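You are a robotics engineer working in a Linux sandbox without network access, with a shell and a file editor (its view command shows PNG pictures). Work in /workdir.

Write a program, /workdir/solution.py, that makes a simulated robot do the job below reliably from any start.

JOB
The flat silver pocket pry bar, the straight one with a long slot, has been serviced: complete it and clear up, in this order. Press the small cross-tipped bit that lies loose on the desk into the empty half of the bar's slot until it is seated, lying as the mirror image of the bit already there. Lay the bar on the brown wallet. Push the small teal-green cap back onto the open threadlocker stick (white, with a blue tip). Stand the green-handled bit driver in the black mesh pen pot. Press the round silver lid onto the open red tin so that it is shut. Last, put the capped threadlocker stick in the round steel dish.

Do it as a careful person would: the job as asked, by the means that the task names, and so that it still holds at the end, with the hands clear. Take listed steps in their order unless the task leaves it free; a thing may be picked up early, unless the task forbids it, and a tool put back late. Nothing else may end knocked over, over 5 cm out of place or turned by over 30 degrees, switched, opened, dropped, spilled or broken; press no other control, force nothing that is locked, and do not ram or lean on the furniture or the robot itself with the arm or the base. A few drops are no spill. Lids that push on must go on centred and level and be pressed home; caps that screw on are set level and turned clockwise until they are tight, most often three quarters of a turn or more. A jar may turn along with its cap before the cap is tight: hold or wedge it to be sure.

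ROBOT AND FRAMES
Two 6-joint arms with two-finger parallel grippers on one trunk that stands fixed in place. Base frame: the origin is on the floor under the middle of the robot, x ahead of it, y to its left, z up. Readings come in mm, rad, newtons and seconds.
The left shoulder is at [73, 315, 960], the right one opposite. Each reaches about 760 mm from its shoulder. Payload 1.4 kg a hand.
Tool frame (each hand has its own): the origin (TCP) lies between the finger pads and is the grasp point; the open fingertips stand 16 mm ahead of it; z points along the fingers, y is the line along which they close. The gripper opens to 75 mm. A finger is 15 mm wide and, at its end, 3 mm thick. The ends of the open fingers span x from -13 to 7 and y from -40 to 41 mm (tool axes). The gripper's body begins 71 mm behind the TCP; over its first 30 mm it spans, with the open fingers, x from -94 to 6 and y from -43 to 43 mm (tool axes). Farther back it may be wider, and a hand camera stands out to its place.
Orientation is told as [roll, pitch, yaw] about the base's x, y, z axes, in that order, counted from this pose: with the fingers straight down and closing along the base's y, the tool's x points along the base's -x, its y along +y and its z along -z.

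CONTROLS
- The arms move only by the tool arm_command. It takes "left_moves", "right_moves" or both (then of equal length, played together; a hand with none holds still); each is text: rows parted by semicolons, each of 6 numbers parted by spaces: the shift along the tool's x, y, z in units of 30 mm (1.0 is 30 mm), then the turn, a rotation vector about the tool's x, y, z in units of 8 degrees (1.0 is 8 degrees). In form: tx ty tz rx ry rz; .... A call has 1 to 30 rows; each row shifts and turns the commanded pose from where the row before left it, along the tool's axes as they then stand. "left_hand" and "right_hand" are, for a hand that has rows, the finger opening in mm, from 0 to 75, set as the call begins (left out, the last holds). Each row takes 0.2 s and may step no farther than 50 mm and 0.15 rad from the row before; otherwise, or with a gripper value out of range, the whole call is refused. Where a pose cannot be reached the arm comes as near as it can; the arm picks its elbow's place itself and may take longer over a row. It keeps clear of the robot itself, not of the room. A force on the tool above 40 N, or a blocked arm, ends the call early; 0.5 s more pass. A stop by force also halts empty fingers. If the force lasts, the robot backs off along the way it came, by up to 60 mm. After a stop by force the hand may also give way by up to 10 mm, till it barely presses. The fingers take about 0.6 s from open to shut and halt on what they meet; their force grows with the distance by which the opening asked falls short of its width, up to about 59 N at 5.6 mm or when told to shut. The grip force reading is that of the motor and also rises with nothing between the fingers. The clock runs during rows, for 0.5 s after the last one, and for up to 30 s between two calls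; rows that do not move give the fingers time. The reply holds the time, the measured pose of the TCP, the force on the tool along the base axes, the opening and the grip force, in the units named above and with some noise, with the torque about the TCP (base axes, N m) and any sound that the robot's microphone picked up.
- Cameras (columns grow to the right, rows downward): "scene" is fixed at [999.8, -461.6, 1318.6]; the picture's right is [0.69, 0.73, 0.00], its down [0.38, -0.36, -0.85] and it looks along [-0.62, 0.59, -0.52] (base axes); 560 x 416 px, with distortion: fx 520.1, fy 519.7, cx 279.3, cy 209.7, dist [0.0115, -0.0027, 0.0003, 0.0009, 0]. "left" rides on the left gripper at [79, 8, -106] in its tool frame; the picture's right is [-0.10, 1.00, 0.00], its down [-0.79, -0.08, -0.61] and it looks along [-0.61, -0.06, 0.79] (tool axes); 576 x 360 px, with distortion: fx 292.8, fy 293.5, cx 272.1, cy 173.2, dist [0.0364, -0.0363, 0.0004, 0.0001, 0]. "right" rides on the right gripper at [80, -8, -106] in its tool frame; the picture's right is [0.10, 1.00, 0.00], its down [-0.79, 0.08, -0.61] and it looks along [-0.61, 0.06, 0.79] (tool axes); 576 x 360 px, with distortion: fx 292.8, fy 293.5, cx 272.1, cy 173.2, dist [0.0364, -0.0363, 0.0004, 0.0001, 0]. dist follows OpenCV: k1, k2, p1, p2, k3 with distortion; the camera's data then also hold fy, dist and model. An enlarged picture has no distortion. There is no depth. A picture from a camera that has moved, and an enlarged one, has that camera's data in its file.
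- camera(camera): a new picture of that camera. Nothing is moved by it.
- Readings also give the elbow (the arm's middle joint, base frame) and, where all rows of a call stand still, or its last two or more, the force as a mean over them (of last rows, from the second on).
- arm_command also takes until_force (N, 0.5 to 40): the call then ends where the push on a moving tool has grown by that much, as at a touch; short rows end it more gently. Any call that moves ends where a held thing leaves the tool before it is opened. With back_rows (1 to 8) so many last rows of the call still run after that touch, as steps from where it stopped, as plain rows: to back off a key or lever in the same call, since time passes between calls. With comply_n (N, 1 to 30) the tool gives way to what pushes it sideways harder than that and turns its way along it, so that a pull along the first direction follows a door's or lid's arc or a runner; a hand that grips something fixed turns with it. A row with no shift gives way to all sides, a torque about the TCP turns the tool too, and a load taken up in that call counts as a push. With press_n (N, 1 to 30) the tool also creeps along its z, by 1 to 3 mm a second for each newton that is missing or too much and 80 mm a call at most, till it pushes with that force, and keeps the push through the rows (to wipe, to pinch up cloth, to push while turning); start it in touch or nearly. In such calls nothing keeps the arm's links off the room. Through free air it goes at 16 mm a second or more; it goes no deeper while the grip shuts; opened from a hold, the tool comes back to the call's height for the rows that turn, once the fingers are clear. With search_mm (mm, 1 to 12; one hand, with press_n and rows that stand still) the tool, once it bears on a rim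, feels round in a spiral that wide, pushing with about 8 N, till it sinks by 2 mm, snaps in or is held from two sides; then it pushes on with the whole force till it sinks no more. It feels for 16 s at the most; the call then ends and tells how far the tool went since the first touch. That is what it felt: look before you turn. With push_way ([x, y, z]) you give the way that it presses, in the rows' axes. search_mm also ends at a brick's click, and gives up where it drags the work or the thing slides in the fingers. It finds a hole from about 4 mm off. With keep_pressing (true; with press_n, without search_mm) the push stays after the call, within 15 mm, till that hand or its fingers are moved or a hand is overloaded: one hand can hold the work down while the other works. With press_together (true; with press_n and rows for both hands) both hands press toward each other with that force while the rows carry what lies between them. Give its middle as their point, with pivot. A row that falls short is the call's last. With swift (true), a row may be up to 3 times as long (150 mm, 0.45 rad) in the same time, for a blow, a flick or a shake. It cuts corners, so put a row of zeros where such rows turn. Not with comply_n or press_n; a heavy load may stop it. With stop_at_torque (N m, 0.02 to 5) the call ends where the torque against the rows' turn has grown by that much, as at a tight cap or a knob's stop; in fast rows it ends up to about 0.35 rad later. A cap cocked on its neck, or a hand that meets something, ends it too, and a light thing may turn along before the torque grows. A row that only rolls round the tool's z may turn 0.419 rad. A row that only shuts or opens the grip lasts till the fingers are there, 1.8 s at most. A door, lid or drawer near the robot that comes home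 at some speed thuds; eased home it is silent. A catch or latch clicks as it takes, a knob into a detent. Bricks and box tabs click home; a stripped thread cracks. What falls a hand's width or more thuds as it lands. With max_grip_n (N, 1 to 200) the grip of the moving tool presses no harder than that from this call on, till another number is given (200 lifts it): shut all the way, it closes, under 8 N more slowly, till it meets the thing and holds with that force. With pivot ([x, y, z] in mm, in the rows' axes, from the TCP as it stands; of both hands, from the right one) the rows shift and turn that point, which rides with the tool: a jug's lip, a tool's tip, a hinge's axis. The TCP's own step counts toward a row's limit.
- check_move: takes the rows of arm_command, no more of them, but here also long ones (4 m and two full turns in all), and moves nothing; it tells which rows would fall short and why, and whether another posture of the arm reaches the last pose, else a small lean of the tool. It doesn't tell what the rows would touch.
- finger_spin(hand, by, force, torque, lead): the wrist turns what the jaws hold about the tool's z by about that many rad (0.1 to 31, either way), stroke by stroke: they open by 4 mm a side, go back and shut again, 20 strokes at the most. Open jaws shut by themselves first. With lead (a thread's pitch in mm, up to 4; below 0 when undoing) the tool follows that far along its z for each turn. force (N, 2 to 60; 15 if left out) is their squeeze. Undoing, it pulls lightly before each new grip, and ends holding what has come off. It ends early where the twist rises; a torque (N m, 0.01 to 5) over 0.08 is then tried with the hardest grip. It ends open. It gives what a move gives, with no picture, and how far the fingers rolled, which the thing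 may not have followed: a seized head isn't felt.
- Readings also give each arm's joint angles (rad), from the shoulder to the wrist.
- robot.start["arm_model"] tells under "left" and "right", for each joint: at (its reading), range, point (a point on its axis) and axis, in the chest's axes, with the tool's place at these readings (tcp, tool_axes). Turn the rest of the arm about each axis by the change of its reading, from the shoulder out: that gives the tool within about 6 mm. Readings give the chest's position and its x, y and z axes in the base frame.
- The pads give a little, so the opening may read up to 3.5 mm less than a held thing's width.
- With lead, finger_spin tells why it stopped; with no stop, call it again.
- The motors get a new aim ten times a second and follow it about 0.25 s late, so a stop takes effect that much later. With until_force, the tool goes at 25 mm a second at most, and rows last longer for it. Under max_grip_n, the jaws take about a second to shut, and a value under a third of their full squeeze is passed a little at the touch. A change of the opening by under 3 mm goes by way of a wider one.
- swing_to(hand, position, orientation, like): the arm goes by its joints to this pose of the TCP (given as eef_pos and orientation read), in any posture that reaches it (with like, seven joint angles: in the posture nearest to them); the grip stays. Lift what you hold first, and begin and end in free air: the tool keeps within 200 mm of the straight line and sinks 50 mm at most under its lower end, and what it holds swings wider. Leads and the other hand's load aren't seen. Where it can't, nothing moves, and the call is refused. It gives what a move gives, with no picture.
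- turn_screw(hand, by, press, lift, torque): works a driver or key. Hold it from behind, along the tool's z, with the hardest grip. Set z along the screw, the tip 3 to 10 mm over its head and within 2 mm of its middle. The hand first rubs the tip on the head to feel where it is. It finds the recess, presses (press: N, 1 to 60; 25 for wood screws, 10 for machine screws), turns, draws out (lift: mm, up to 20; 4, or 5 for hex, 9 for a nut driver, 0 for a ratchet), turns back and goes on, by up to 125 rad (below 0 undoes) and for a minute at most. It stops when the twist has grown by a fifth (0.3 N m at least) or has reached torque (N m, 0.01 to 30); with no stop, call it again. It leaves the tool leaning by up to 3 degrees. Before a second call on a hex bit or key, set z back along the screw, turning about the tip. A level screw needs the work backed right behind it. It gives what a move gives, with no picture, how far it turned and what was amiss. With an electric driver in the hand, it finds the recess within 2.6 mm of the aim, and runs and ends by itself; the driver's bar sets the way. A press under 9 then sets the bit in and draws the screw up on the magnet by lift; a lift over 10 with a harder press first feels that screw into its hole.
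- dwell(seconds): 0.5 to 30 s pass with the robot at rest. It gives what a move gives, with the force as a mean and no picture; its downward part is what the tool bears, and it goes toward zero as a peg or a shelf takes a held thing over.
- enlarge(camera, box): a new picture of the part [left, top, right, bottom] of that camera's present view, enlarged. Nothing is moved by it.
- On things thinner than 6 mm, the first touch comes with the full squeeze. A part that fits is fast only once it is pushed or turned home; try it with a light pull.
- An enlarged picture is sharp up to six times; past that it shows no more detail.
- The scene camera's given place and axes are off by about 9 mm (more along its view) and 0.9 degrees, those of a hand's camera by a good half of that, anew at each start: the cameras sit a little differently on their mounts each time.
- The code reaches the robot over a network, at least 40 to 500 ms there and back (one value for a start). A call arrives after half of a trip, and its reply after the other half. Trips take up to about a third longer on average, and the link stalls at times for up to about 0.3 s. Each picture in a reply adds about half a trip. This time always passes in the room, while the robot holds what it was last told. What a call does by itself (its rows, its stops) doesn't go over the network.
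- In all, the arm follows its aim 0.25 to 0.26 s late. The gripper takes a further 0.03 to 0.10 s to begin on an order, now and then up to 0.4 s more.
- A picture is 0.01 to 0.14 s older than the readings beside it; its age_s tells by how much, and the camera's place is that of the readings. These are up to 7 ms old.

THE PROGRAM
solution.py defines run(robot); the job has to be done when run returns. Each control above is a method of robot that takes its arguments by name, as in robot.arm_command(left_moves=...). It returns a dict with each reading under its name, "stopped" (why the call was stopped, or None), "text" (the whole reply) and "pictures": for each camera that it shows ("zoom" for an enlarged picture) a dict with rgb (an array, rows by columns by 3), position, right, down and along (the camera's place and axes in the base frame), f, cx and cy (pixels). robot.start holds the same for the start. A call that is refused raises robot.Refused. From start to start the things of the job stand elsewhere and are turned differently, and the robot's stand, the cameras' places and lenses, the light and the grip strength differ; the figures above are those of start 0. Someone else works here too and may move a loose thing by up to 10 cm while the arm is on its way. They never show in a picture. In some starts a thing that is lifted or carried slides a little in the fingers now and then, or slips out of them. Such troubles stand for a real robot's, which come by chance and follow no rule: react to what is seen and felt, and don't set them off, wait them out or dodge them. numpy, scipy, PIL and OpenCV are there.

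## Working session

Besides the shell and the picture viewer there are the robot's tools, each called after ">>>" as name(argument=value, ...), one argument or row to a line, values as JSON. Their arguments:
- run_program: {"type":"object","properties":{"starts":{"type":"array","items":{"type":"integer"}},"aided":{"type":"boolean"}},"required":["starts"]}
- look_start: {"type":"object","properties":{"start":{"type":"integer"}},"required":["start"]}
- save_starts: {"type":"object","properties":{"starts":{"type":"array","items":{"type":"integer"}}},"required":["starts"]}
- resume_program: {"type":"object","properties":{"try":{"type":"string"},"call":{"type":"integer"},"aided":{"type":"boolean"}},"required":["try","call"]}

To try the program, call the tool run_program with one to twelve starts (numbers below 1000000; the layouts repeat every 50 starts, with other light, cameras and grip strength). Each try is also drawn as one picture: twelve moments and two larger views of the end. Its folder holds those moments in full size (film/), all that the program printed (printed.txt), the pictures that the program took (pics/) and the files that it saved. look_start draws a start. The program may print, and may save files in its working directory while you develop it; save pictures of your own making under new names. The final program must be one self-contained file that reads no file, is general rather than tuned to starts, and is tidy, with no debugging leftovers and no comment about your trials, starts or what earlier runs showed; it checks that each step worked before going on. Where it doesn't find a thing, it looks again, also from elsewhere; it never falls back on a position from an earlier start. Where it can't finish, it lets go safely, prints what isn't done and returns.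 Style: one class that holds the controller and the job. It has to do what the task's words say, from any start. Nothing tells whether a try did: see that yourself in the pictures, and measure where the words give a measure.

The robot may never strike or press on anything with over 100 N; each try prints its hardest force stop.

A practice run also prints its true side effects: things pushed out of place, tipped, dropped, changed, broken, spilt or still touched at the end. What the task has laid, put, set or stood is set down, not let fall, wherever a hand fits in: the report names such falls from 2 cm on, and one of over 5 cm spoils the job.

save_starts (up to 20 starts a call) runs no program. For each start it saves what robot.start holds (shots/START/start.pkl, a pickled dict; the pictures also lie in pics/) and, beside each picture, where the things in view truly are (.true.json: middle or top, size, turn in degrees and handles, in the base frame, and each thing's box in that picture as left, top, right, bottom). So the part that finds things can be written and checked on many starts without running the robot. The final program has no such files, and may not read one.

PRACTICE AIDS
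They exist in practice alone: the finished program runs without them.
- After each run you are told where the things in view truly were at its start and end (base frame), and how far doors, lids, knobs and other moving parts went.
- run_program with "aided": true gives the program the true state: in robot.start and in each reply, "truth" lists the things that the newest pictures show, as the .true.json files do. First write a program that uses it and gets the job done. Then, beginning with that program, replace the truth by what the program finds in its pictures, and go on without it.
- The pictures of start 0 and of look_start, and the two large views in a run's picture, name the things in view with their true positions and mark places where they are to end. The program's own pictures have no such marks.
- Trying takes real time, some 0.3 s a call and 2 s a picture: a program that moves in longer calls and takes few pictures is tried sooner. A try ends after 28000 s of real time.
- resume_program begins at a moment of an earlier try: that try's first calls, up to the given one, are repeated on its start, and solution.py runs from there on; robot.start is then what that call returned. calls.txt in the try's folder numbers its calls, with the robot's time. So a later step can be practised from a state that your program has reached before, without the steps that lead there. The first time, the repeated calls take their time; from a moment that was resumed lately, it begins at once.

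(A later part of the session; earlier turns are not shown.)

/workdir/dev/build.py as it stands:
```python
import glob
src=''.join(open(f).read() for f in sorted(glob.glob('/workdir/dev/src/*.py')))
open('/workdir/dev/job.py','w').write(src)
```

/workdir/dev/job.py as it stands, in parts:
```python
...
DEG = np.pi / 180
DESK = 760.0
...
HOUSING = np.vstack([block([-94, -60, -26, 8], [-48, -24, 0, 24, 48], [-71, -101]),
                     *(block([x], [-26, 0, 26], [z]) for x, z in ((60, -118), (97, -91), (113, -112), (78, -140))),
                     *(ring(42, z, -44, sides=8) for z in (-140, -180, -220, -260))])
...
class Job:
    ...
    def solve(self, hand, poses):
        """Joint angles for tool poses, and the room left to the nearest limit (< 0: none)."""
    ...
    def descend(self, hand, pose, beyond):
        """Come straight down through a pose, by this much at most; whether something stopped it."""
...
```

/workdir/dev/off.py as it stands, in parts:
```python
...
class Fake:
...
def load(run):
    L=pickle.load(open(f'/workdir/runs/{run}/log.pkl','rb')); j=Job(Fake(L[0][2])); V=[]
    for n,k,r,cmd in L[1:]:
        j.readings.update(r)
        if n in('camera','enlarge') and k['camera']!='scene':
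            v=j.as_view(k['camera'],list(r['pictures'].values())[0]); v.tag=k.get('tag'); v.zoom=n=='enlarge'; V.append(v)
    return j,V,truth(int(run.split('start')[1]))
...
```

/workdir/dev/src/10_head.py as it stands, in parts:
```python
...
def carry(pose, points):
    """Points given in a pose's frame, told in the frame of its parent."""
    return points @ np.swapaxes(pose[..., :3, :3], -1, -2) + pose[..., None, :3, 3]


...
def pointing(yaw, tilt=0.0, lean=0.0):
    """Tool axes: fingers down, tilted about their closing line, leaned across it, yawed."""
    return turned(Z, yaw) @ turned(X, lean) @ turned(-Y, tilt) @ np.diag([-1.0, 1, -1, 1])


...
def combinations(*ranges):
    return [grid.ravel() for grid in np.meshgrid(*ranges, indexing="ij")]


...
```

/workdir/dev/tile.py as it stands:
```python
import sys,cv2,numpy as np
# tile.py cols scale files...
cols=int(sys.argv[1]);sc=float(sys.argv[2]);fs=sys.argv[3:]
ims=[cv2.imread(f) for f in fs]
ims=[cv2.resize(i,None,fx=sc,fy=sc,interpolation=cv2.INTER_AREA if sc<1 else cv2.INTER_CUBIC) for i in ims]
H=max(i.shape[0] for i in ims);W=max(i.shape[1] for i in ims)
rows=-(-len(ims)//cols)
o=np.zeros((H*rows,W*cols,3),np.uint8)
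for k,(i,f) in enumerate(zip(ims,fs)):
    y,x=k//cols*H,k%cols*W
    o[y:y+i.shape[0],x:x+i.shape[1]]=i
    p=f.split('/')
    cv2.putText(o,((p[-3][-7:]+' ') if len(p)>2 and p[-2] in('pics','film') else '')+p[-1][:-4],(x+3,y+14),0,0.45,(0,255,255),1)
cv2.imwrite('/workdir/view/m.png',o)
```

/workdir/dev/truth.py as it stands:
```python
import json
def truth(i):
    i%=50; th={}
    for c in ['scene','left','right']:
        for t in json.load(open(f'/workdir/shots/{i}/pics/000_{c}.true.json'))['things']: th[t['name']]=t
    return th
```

```bash
cd /workdir && awk '/STEP stand/{c++} c<1' runs/014_start3/out.txt | cut -c1-135 | grep -v settle
```

```text
  5    10 match l f567 fingers sc0.77 q0.91 sh0.55 su2 
 16    32 match r f567 fingers sc0.81 q0.87 sh0.55 su1 
 27    64 match l f815 bar sc0.61 q0.44 sh0.99 su8 est [477.  339.3 763.5] 132 0 true [482 340 764] -47 0
 27    64 match l f815 bar sc0.83 q0.79 sh0.99 su11 est [484.1 331.2 763.5] -48 0 true [482 340 764] -47 0
 29    69 match l f1357 bit sc0.51 q0.75 sh0.95 su0 est [413.4 206.4 763.2] 135 0 true [411 213 763] -45 0
 29    69 match l f1357 bit sc0.48 q0.40 sh0.93 su1 est [414.4 204.2 763.2] -40 0 true [411 213 763] -45 0
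 29    69 found ['cap', 'stick', 'wallet', 'tin', 'lid', 'dish', 'pot', 'driver', 'bar', 'bit']
 29    69 STEP seat_bit
 29    69 PLAN bit left tilt 0 [-8.  0. 16.] 0.2s
 32    74 match l f1488 bit sc0.73 q0.83 sh0.94 su1 est [413.6 206.2 763.2] 135 0 true [411 213 763] -45 0
 34    78 match l f1444 bit sc0.69 q0.75 sh0.94 su0 est [413.7 206.1 763.2] 135 0 true [411 213 763] -45 0
 40    89     [-0.7  0.2 -1. ] F [-0.6, -0.2, 1.5]
 41    91     [ 0.6 -0.  -2.7] F [2.6, -1.3, 2.7]
 42    92     [ 0.6  0.3 -2.8] F [3.5, -1.3, 3.5]
 42    92 descend True
 44    94 match l f1302 bit sc0.77 q0.84 sh0.94 su0 est [413.5 206.  763.2] 135 0 true [411 213 763] -45 0
 45    97 TAKE bit width 5.8 [ 7.1 -0.2 15.9]
 48   102 match l f1198 bit sc0.70 q0.67 sh0.49 su1 est [500.4 313.  794.9] 133 2 true [496 320 798] -48 3
 49   102 match l f579 bar sc0.85 q0.96 sh0.44 su7 est [485.4 331.9 763.5] -47 0 true [482 340 764] -47 0
 51   106 match l f1385 bit sc0.83 q0.76 sh0.47 su1 est [502.  313.9 778.3] 133 0 true [498 322 778] -48 4
 52   106 match l f543 bar sc0.82 q0.97 sh0.41 su2 est [485.6 331.8 763.5] -47 0 true [482 340 764] -47 0
 55   111 match l f1385 bit sc0.81 q0.73 sh0.47 su0 est [501.6 314.5 774.8] 133 1 true [498 323 774] -48 4
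 56   111 match l f532 bar sc0.82 q0.96 sh0.40 su1 est [485.7 331.7 763.5] -47 0 true [482 340 764] -47 0
 58   114 match l f1403 bit sc0.85 q0.78 sh0.47 su0 est [501.2 314.4 774.9] 134 1 true [497 322 774] -47 4
 59   114 match l f532 bar sc0.86 q0.97 sh0.40 su0 est [485.7 331.7 763.5] -47 0 true [482 340 764] -47 0
 72   138 match l f1397 bit sc0.81 q0.78 sh0.47 su0 est [501.5 314.2 775.2] 134 1 true [498 322 774] -47 4
 73   138 match l f535 bar sc0.83 q0.97 sh0.40 su1 est [485.7 331.6 763.5] -47 0 true [482 340 764] -47 0
 85   161 RELEASE bit [23.4 -0.3 11.6]
 89   166 match l f1127 bit sc0.54 q0.55 sh0.90 su0 est [502.  314.  768.2] 133 1 true [498 323 770] -47 6
 89   166 match l f1127 bit sc0.53 q0.62 sh0.94 su0 est [502.1 313.9 768.3] 133 1 true [498 323 770] -47 6
 93   174     [0.2 0.3 0.5] F [3.7, 0.1, 1.4]
 94   175 SOUND snap
 94   175     [-0.   0.5 -1.4] F [2.9, 0.0, 2.3]
 95   177     [-0.4  0.8 -2. ] F [3.6, 0.6, 2.3]
 95   177 descend True
 96   178     [-0.5 -0.4 -2.3] F [-2.7, 0.4, 3.7]
 97   180     [-0.7 -0.1 -3. ] F [-5.1, 0.4, 8.2]
 98   182     [-1.2 -0.1 -4.1] F [-0.4, -0.5, 12.2]
 99   183     [-1.3 -0.3 -4.8] F [-1.2, -0.4, 16.4]
100   185     [-1.6  0.5 -5.4] F [0.8, -0.9, 19.6]
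101   186     [-3.  -0.2 -7.1] F [1.9, -0.5, 24.8]
102   188     [-0.8  1.9 -2.6] F [3.0, -0.3, 2.4]
102   188 press False
103   190 STEP lay_bar
103   190 PLAN bar left tilt 0 [ 1.  0. 18.] 0.4s
106   194 match l f709 bar sc0.79 q0.96 sh0.61 su5 est [484.8 332.9 763.5] -47 0 true [481 340 764] -47 0
110   201 match l f664 bar sc0.68 q0.90 sh0.59 su5 est [484.8 332.8 763.5] -47 0 true [481 340 764] -47 0
112   204 match l f681 bar sc0.75 q0.91 sh0.59 su1 est [484.8 332.7 763.5] -47 0 true [481 340 764] -47 0
114   206 match l f643 bar sc0.71 q0.94 sh0.58 su1 est [484.8 332.7 763.5] -47 0 true [481 340 764] -47 0
116   209 match l f651 bar sc0.70 q0.94 sh0.58 su0 est [484.8 332.7 763.5] -47 0 true [481 340 764] -47 0
119   213 match l f647 bar sc0.71 q0.93 sh0.58 su1 est [484.8 332.7 763.5] -47 0 true [481 340 764] -47 0
120   216 TAKE bar width 17.8 [ 1.  -0.4 17.4]
123   224 match l f599 bar sc0.69 q0.87 sh0.48 su0 est [527.2 166.8 807.7] 48 1 true [521 176 810] 48 0
124   224 match l f499 wallet sc0.30 q0.47 sh0.74 su35 est [531.1 165.3 769. ] 47 0 true [536 168 769] -133 0
124   224 match l f499 wallet sc0.75 q0.52 sh0.76 su13 est [538.5 159.8 769. ] 48 0 true [536 168 769] -133 0
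133   242     [ 0.2 -0.2  0.1] F [2.5, -0.2, -0.1]
134   244     [ 0.4  0.1 -0.5] F [5.6, -2.3, 2.5]
134   244 descend True
134   244 RELEASE bar [ 0.3 -0.2 17.5]
138   250 match l f644 bar sc0.82 q0.94 sh0.64 su0 est [539.2 159.9 781. ] 48 1 true [532 168 782] 48 0
138   250 STEP cap_stick
138   250 PLAN cap right tilt 25 [-2.  1. 22.] 0.2s
143   263 match r f1012 cap sc0.81 q0.92 sh1.00 su12 est [572.4 -61.2 772. ] -0 0 true [573 -63 772] -45 0
145   267 match r f1187 cap sc0.89 q0.97 sh1.00 su6 est [572.7 -61.4 772. ] -1 0 true [573 -63 772] -45 0
148   272 match r f1150 cap sc0.86 q0.94 sh1.00 su3 est [572.7 -61.3 772. ] -0 0 true [573 -63 772] -45 0
151   276 match r f1144 cap sc0.87 q0.94 sh1.00 su1 est [572.7 -61.3 772. ] -0 0 true [573 -63 772] -45 0
152   279 TAKE cap width 19.5 [ 6.   0.4 20.1]
155   284 match r f994 cap sc0.83 q0.96 sh0.59 su1 est [ 559.6 -117.6  865.5] 22 1 true [559 -118 867] -23 0
156   284 match r f860 stick sc0.82 q0.85 sh0.76 su6 est [ 561.1 -119.5  794. ] 1 0 true [562 -121 794] -33 0
159   290 match r f1097 cap sc0.79 q0.95 sh0.61 su0 est [ 561.2 -119.1  849.3] 21 1 true [561 -122 850] -24 1
160   290 match r f742 stick sc0.79 q0.87 sh0.79 su3 est [ 561.2 -119.4  794. ] 3 0 true [562 -121 794] -33 0
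162   293 match r f1105 cap sc0.76 q0.94 sh0.61 su0 est [ 561.3 -119.4  850. ] 23 1 true [562 -122 851] -22 1
163   293 match r f752 stick sc0.82 q0.87 sh0.80 su1 est [ 561.2 -119.4  794. ] 4 0 true [562 -121 794] -33 0
165   297 match r f1097 cap sc0.76 q0.94 sh0.61 su0 est [ 561.  -119.1  850.2] 24 1 true [562 -121 850] -21 1
166   297 match r f756 stick sc0.80 q0.87 sh0.80 su1 est [ 561.1 -119.4  794. ] 5 0 true [562 -121 794] -33 0
171   305 match r f1108 cap sc0.72 q0.95 sh0.61 su0 est [ 561.3 -119.1  844.7] 25 1 true [562 -121 845] -20 1
172   305 match r f709 stick sc0.83 q0.85 sh0.76 su2 est [ 561.1 -119.5  794. ] 5 0 true [562 -121 794] -33 0
174   309 match r f1108 cap sc0.73 q0.95 sh0.61 su0 est [ 561.  -119.4  844.7] 26 1 true [562 -121 845] -20 1
175   309 match r f716 stick sc0.81 q0.80 sh0.76 su1 est [ 561.1 -119.5  794. ] 5 0 true [562 -121 794] -33 0
176   312     [-0.3  0.4 12.8] F [-0.1, 0.0, -0.3]
177   314     [-2.  -0.8  7.1] F [-0.4, -0.3, -0.1]
178   315     [2.9 1.1 5. ] F [-0.7, -0.7, 0.4]
179   317     [-0.1  0.2  0.1] F [4.7, 1.8, 1.4]
180   319     [2.2 1.2 0.4] F [0.9, 0.9, 1.8]
180   319 descend True
181   320     [-0.8 -0.6 -0.9] F [-4.3, -1.3, 3.9]
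182   322     [-1.  -0.6 -1.9] F [-1.3, -0.8, 8.4]
183   324 SOUND snap
183   324     [-1.8 -0.6 -4.1] F [-5.7, -2.7, 11.6]
184   325     [ 0.2  0.3 -1.4] F [-5.5, -1.4, -0.3]
184   325 press True
184   325 RELEASE cap [ 0.2  0.3 54.2]
188   331 match r f763 capped stick sc0.85 q0.88 sh0.81 su1 est [ 561.6 -119.5  799.8] 5 0 true [564 -120 794] -33 0
```

```bash
cd /workdir && grep -n "settle 1[0-9]" runs/014_start*/out.txt | cut -c1-140; awk '/STEP cap/{c=1} /SETBACK/{n++} c&&n<1' runs/014_start5/out.txt | cut -c1-135 | grep -v settle | tail -42; grep "match . f[0-9]* \(pot\|driver\)" runs/014_start3/out.txt | cut -c1-110 | head -12
```

```text
runs/014_start3/out.txt:31: 71   138 settle 12 from [ 0.8 -0.4 -0.2] to [ 0.5 -0.3 -0.2] [ 0.6  0.8 -0.9]
runs/014_start3/out.txt:34: 85   161 settle 12 from [ 0.5 -0.5 -0.1] to [ 0.6 -0.3 -0.2] [ 1.1  0.8 -0.1]
runs/014_start5/out.txt:130:227   369 settle 13 from [  0.8  -1.4 -28.1] to [ -5.1  -2.8 -15.5] [ 0.1  0.4 -0.1]
100   149 STEP cap_stick
100   149 PLAN cap right tilt nan [ 0. -1. 22.] 1.0s
105   161 match r f1300 cap sc0.64 q0.88 sh1.00 su13 est [496.4 -55.1 772. ] 1 0 true [503 -62 772] -45 0
108   165 match r f1319 cap sc0.67 q0.85 sh1.00 su4 est [496.5 -55.3 772. ] 2 0 true [503 -62 772] -45 0
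114   174 match r f1158 cap sc0.76 q0.92 sh1.00 su2 est [496.5 -55.3 772. ] 2 0 true [503 -62 772] -45 0
116   176 match r f1170 cap sc0.77 q0.92 sh1.00 su3 est [496.6 -55.3 772. ] 2 0 true [503 -62 772] -45 0
117   177 TAKE cap width 19.4 [ 1.9  0.4 22. ]
120   182 match r f1003 cap sc0.75 q0.71 sh0.63 su3 est [ 426.4 -130.2  865.8] 9 4 true [433 -137 865] -38 0
121   182 match r f1070 stick sc0.79 q0.86 sh0.75 su2 est [ 425.5 -131.1  794. ] -1 0 true [431 -137 794] -91 0
123   184 match r f1127 cap sc0.73 q0.80 sh0.63 su1 est [ 426.5 -130.6  849.2] 9 1 true [433 -138 848] -38 4
124   184 match r f1098 stick sc0.80 q0.84 sh0.57 su2 est [ 425.4 -131.1  794. ] -1 0 true [431 -137 794] -91 0
126   186 match r f1132 cap sc0.75 q0.81 sh0.63 su0 est [ 424.9 -130.7  849.7] 9 0 true [431 -138 849] -38 4
127   186 match r f1158 stick sc0.82 q0.85 sh0.52 su1 est [ 425.4 -131.1  794. ] -1 0 true [431 -137 794] -91 0
133   194 match r f1142 cap sc0.77 q0.79 sh0.63 su0 est [ 424.9 -130.1  842.6] 9 0 true [431 -138 841] -38 4
134   194 match r f1089 stick sc0.79 q0.89 sh0.41 su3 est [ 425.3 -131.   794. ] -1 0 true [431 -137 794] -91 0
135   197     [ 0.4 -0.1 11. ] F [2.1, -0.1, 1.0]
136   198     [-0.  -0.4  6.7] F [-0.3, 0.2, 1.7]
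137   199     [ 0.3 -0.3  2.4] F [-0.7, -0.7, 1.6]
138   200     [ 1.6 -0.1  1.6] F [3.1, 1.1, 2.9]
139   202     [1.5 1.  1.5] F [2.8, 1.0, 3.6]
139   202 descend True
140   203     [ 0.8 -1.1  1.1] F [-3.6, -0.8, 3.6]
141   204 SOUND snap
141   204     [ 1.4 -1.9 -0.8] F [1.4, -0.5, 7.2]
142   206     [ 1.5 -1.7  0.9] F [-2.6, -0.7, 1.9]
142   206 press True
142   206 RELEASE cap [ 1.6 -1.7 56.5]
146   210 match r f1007 capped stick sc0.82 q0.73 sh0.86 su2 est [ 425.5 -131.   799.8] -1 0 true [432 -137 794] -91 0
146   210 STEP stand_driver
146   210 PLAN driver right tilt 15 [-46.   2.  25.] 4.5s
149   219 match r f777 driver sc0.57 q0.46 sh0.34 su12 est [360.7 -60.7 771.5] 139 0 true [370 -69 771] 139 0
149   219 match r f777 driver sc0.64 q0.66 sh0.34 su9 est [358.3 -59.6 771.5] 139 0 true [370 -69 771] 139 0
151   221 match r f642 driver sc0.70 q0.70 sh0.38 su1 est [358.1 -59.5 771.5] 139 0 true [370 -69 771] 139 0
154   224 match r f645 driver sc0.72 q0.72 sh0.39 su1 est [358.2 -59.6 771.5] 139 0 true [370 -69 771] 139 0
157   228 match r f551 driver sc0.67 q0.65 sh0.40 su2 est [358.4 -59.8 771.5] 139 0 true [370 -69 771] 139 0
158   230 TAKE driver width 22.6 [44.8 -4.1 25.2]
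162   242 match r f526 driver sc0.77 q0.63 sh0.35 su2 est [ 595.3 -225.5  926.3] -178 79 true [603 -231 934] -178 79
163   242 match pot not in view
163   242 match pot not in view
191   342 match r f615 driver sc0.72 q0.66 sh0.57 su0 est [466.2 -69.  771.5] -23 0 true [466 -68 771] -24 0
194   346 match r f560 driver sc0.61 q0.59 sh0.53 su2 est [466.3 -69.  771.5] -23 0 true [466 -68 771] -24 0
196   349 match r f534 driver sc0.51 q0.54 sh0.54 su1 est [466.3 -69.  771.5] -23 0 true [466 -68 771] -24 0
196   349 match r f534 driver sc0.56 q0.56 sh0.54 su1 est [466.8 -68.4 771.5] -23 0 true [466 -68 771] -24 0
201   362 match r f511 driver sc0.73 q0.41 sh0.41 su3 est [ 712.4 -145.1  931.6] 176 88 true [716 -143 937] 14
211   385 match l f629 pot sc0.12 q0.26 sh0.69 su26 est [598.5 -36.5 808.5] 0 0 true [718 -148 809] -175 0
224   413 match r f826 pot sc0.82 q0.47 sh0.40 su2 est [ 713.3 -145.5  808.5] 1 0 true [718 -148 809] -175 0
226   418 match r f529 driver sc0.79 q0.44 sh0.40 su1 est [ 709.3 -145.5  928.7] -170 89 true [713 -145 936] -
235   435 match r f819 pot sc0.31 q0.21 sh0.13 su11 est [ 750.6 -354.1  808.5] 3 0 true [718 -148 809] -175 0
248   465 match r f826 pot sc0.80 q0.43 sh0.38 su2 est [ 712.4 -145.7  808.5] -5 0 true [718 -148 809] -175 0
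250   470 match r f529 driver sc0.78 q0.46 sh0.41 su2 est [ 712.3 -145.1  930.7] -126 80 true [713 -145 935] -
259   487 match r f818 pot sc0.30 q0.26 sh0.16 su11 est [ 756.3 -354.2  808.5] 0 0 true [718 -148 809] -175 0
```

```bash
cd /workdir && ls runs/014_start3/ov | tail -22 | tr '\n' ' '; python dev/tile.py 3 0.85 runs/014_start3/ov/{073,089,174,175,196,201,211,224}.jpg runs/014_start5/ov/163.jpg 2>&1 | tail -1; ls runs/014_start5/ov | tail -12 | tr '\n' ' '; tail -22 runs/014_start5/out.txt | cut -c1-130
```

```text
165.jpg 166.jpg 171.jpg 172.jpg 174.jpg 175.jpg 188.jpg 191.jpg 194.jpg 196.jpg 201.jpg 211.jpg 224.jpg 226.jpg 235.jpg 248.jpg 250.jpg 259.jpg 262.jpg 264.jpg 276.jpg 278.jpg 
149.jpg 151.jpg 154.jpg 157.jpg 162.jpg 171.jpg 184.jpg 186.jpg 195.jpg 197.jpg 209.jpg 211.jpg 163   242 match pot not in view
163   242 SETBACK Setback('the pot is not where it was')
171   256 match r f682 pot sc0.33 q0.31 sh0.45 su10 est [ 712.8 -386.1  808.5] 1 0 true [606 -231 809] -53 0
184   282 match r f594 pot sc0.80 q0.46 sh0.46 su7 est [ 596.9 -223.7  808.5] -2 0 true [606 -231 809] -53 0
186   287 match r f534 driver sc0.77 q0.38 sh0.34 su3 est [ 597.6 -223.5  926. ] -180 79 true [605 -230 934] 177 78
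187   287 match pot not in view
187   287 match pot not in view
187   287 SETBACK Setback('the pot is not where it was')
195   302 match r f678 pot sc0.48 q0.36 sh0.26 su2 est [558.8 -13.3 808.5] 1 0 true [606 -231 809] -53 0
197   307 match r f543 driver sc0.77 q0.61 sh0.35 su5 est [561.3 -13.2 935.6] 117 81 true [565 -19 942] 121 77
198   307 match pot not in view
198   307 match pot not in view
198   307 SETBACK Setback('the pot is not where it was')
209   336 match r f594 pot sc0.86 q0.53 sh0.40 su3 est [ 603.2 -224.   808.5] -1 0 true [606 -231 809] -53 0
211   341 match r f546 driver sc0.78 q0.66 sh0.34 su2 est [ 602.2 -223.4  929.5] 180 80 true [606 -230 937] 179 77
212   341 match pot not in view
212   341 match pot not in view
212   341 SETBACK Setback('the pot is not where it was')
227   369 settle 13 from [  0.8  -1.4 -28.1] to [ -5.1  -2.8 -15.5] [ 0.1  0.4 -0.1]
228   370     [ 3.2  1.6 20.9] F [0.1, 0.0, 3.0]
228   370 descend True
228   370 RELEASE driver 
```

```bash
cd /workdir && python - <<'E'
import pickle,cv2
for run,k in (('014_start3',202),('014_start5',163)):
    L=pickle.load(open(f'/workdir/runs/{run}/log.pkl','rb')); cv2.imwrite(f'view/t{k}.png',L[k][2]['pictures']['zoom']['rgb'][:,:,::-1])
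E
python dev/tile.py 3 0.85 runs/014_start3/ov/{089,175,196,201}.jpg view/t202.png view/t163.png runs/014_start3/ov/{211,224}.jpg runs/014_start5/ov/195.jpg
```

```text
(no output)
```

View /workdir/view/m.png

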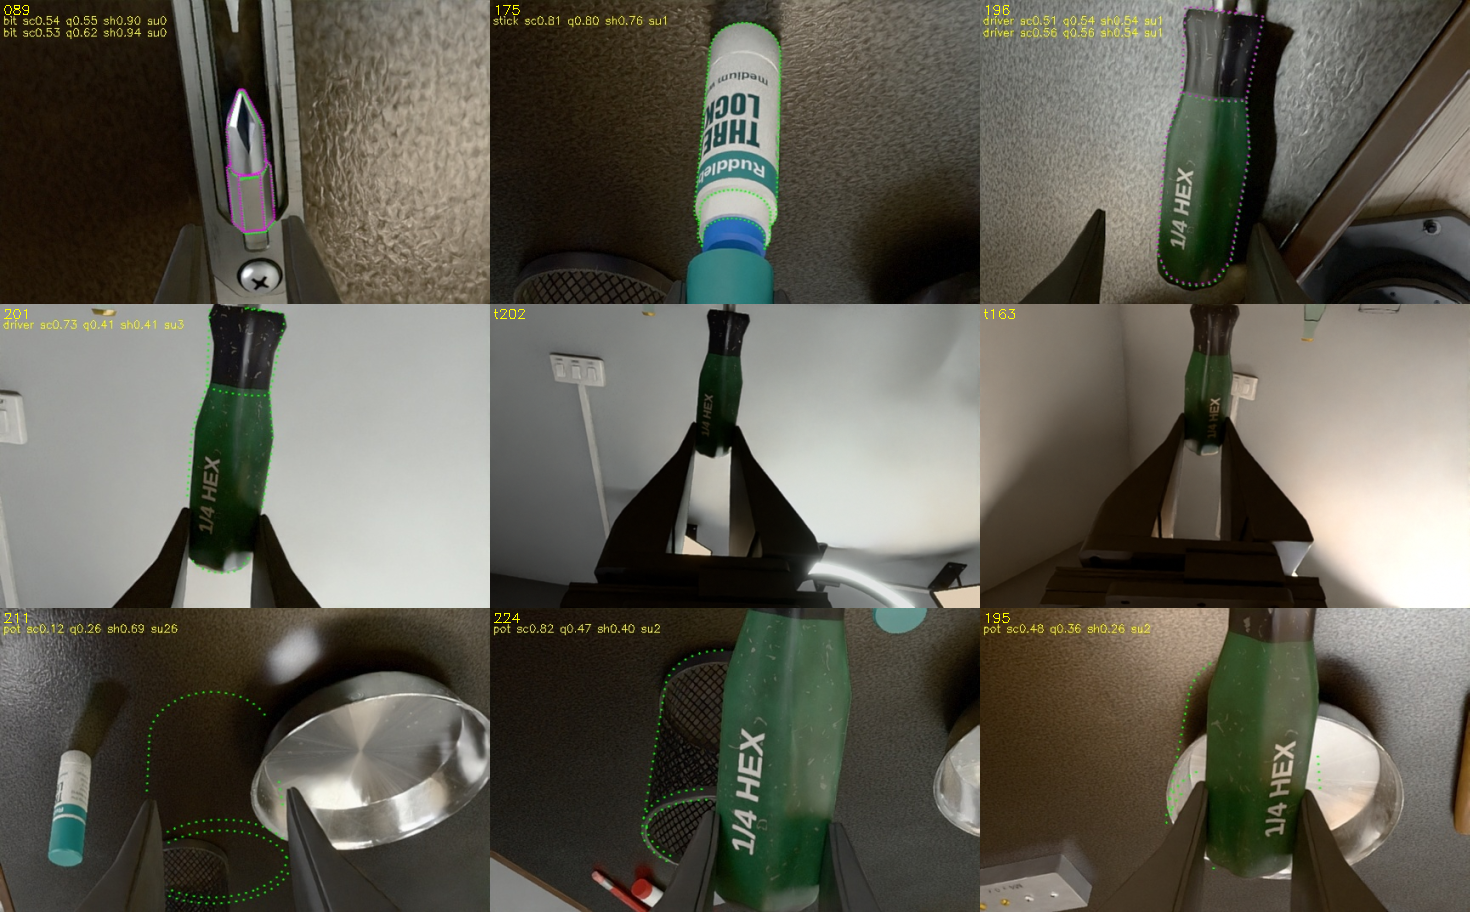

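```bash
cd /workdir
cat > dev/t9.py <<'E'
from off import *
from v4 import prep
j=Job(Fake(pickle.load(open('/workdir/runs/013_start1/log.pkl','rb'))[0][2]))
print((j.arm['right'].limits/DEG).round().T)
for lean in (0,10,20):
  o=''
  for tilt in range(-50,61,10):
    yaw,r,sg=combinations(np.arange(-180,180,5)*DEG,np.arange(450,800,5),[-1,1])
    P=pointing(yaw,tilt*DEG,sg*lean*DEG); P[:,:3,3]=np.c_[60+r,-300+0*r,0*r+DESK+16]-P[:,:3,:3]@[1.4,0,8]
    q,room=j.solve('right',P); ok=room>0.01; k=np.argmax(r*ok)
    o+=' %d:%d@%d(%d)'%(tilt,r[k]*ok[k],yaw[k]/DEG,carry(P[k],HOUSING)[:,2].min()-DESK)
  print(lean,o)
E
cd dev && python t9.py
```

```text
[[-148.  -88.    2.  -88.    2. -118.]
 [ 173.  118.  175.   88.  178.  118.]]
0  -50:620@-119(-6) -40:610@-119(15) -30:615@-125(36) -20:585@-125(57) -10:570@-119(77) 0:550@-119(95) 10:530@-115(92) 20:570@-25(76) 30:615@-14(53) 40:655@-14(30) 50:695@-5(6) 60:725@-10(-20)
10  -50:645@-119(-14) -40:640@-119(6) -30:635@-125(28) -20:620@-119(48) -10:610@-119(67) 0:590@-119(85) 10:575@-105(83) 20:590@-59(70) 30:625@-40(48) 40:665@-20(25) 50:700@-14(2) 60:730@-10(-24)
20  -50:665@-119(-21) -40:680@-125(-1) -30:675@-125(19) -20:655@-119(38) -10:645@-119(57) 0:630@-115(73) 10:620@-95(71) 20:625@-80(63) 30:650@-55(42) 40:680@-40(20) 50:710@-25(-1) 60:735@-20(-27)
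```

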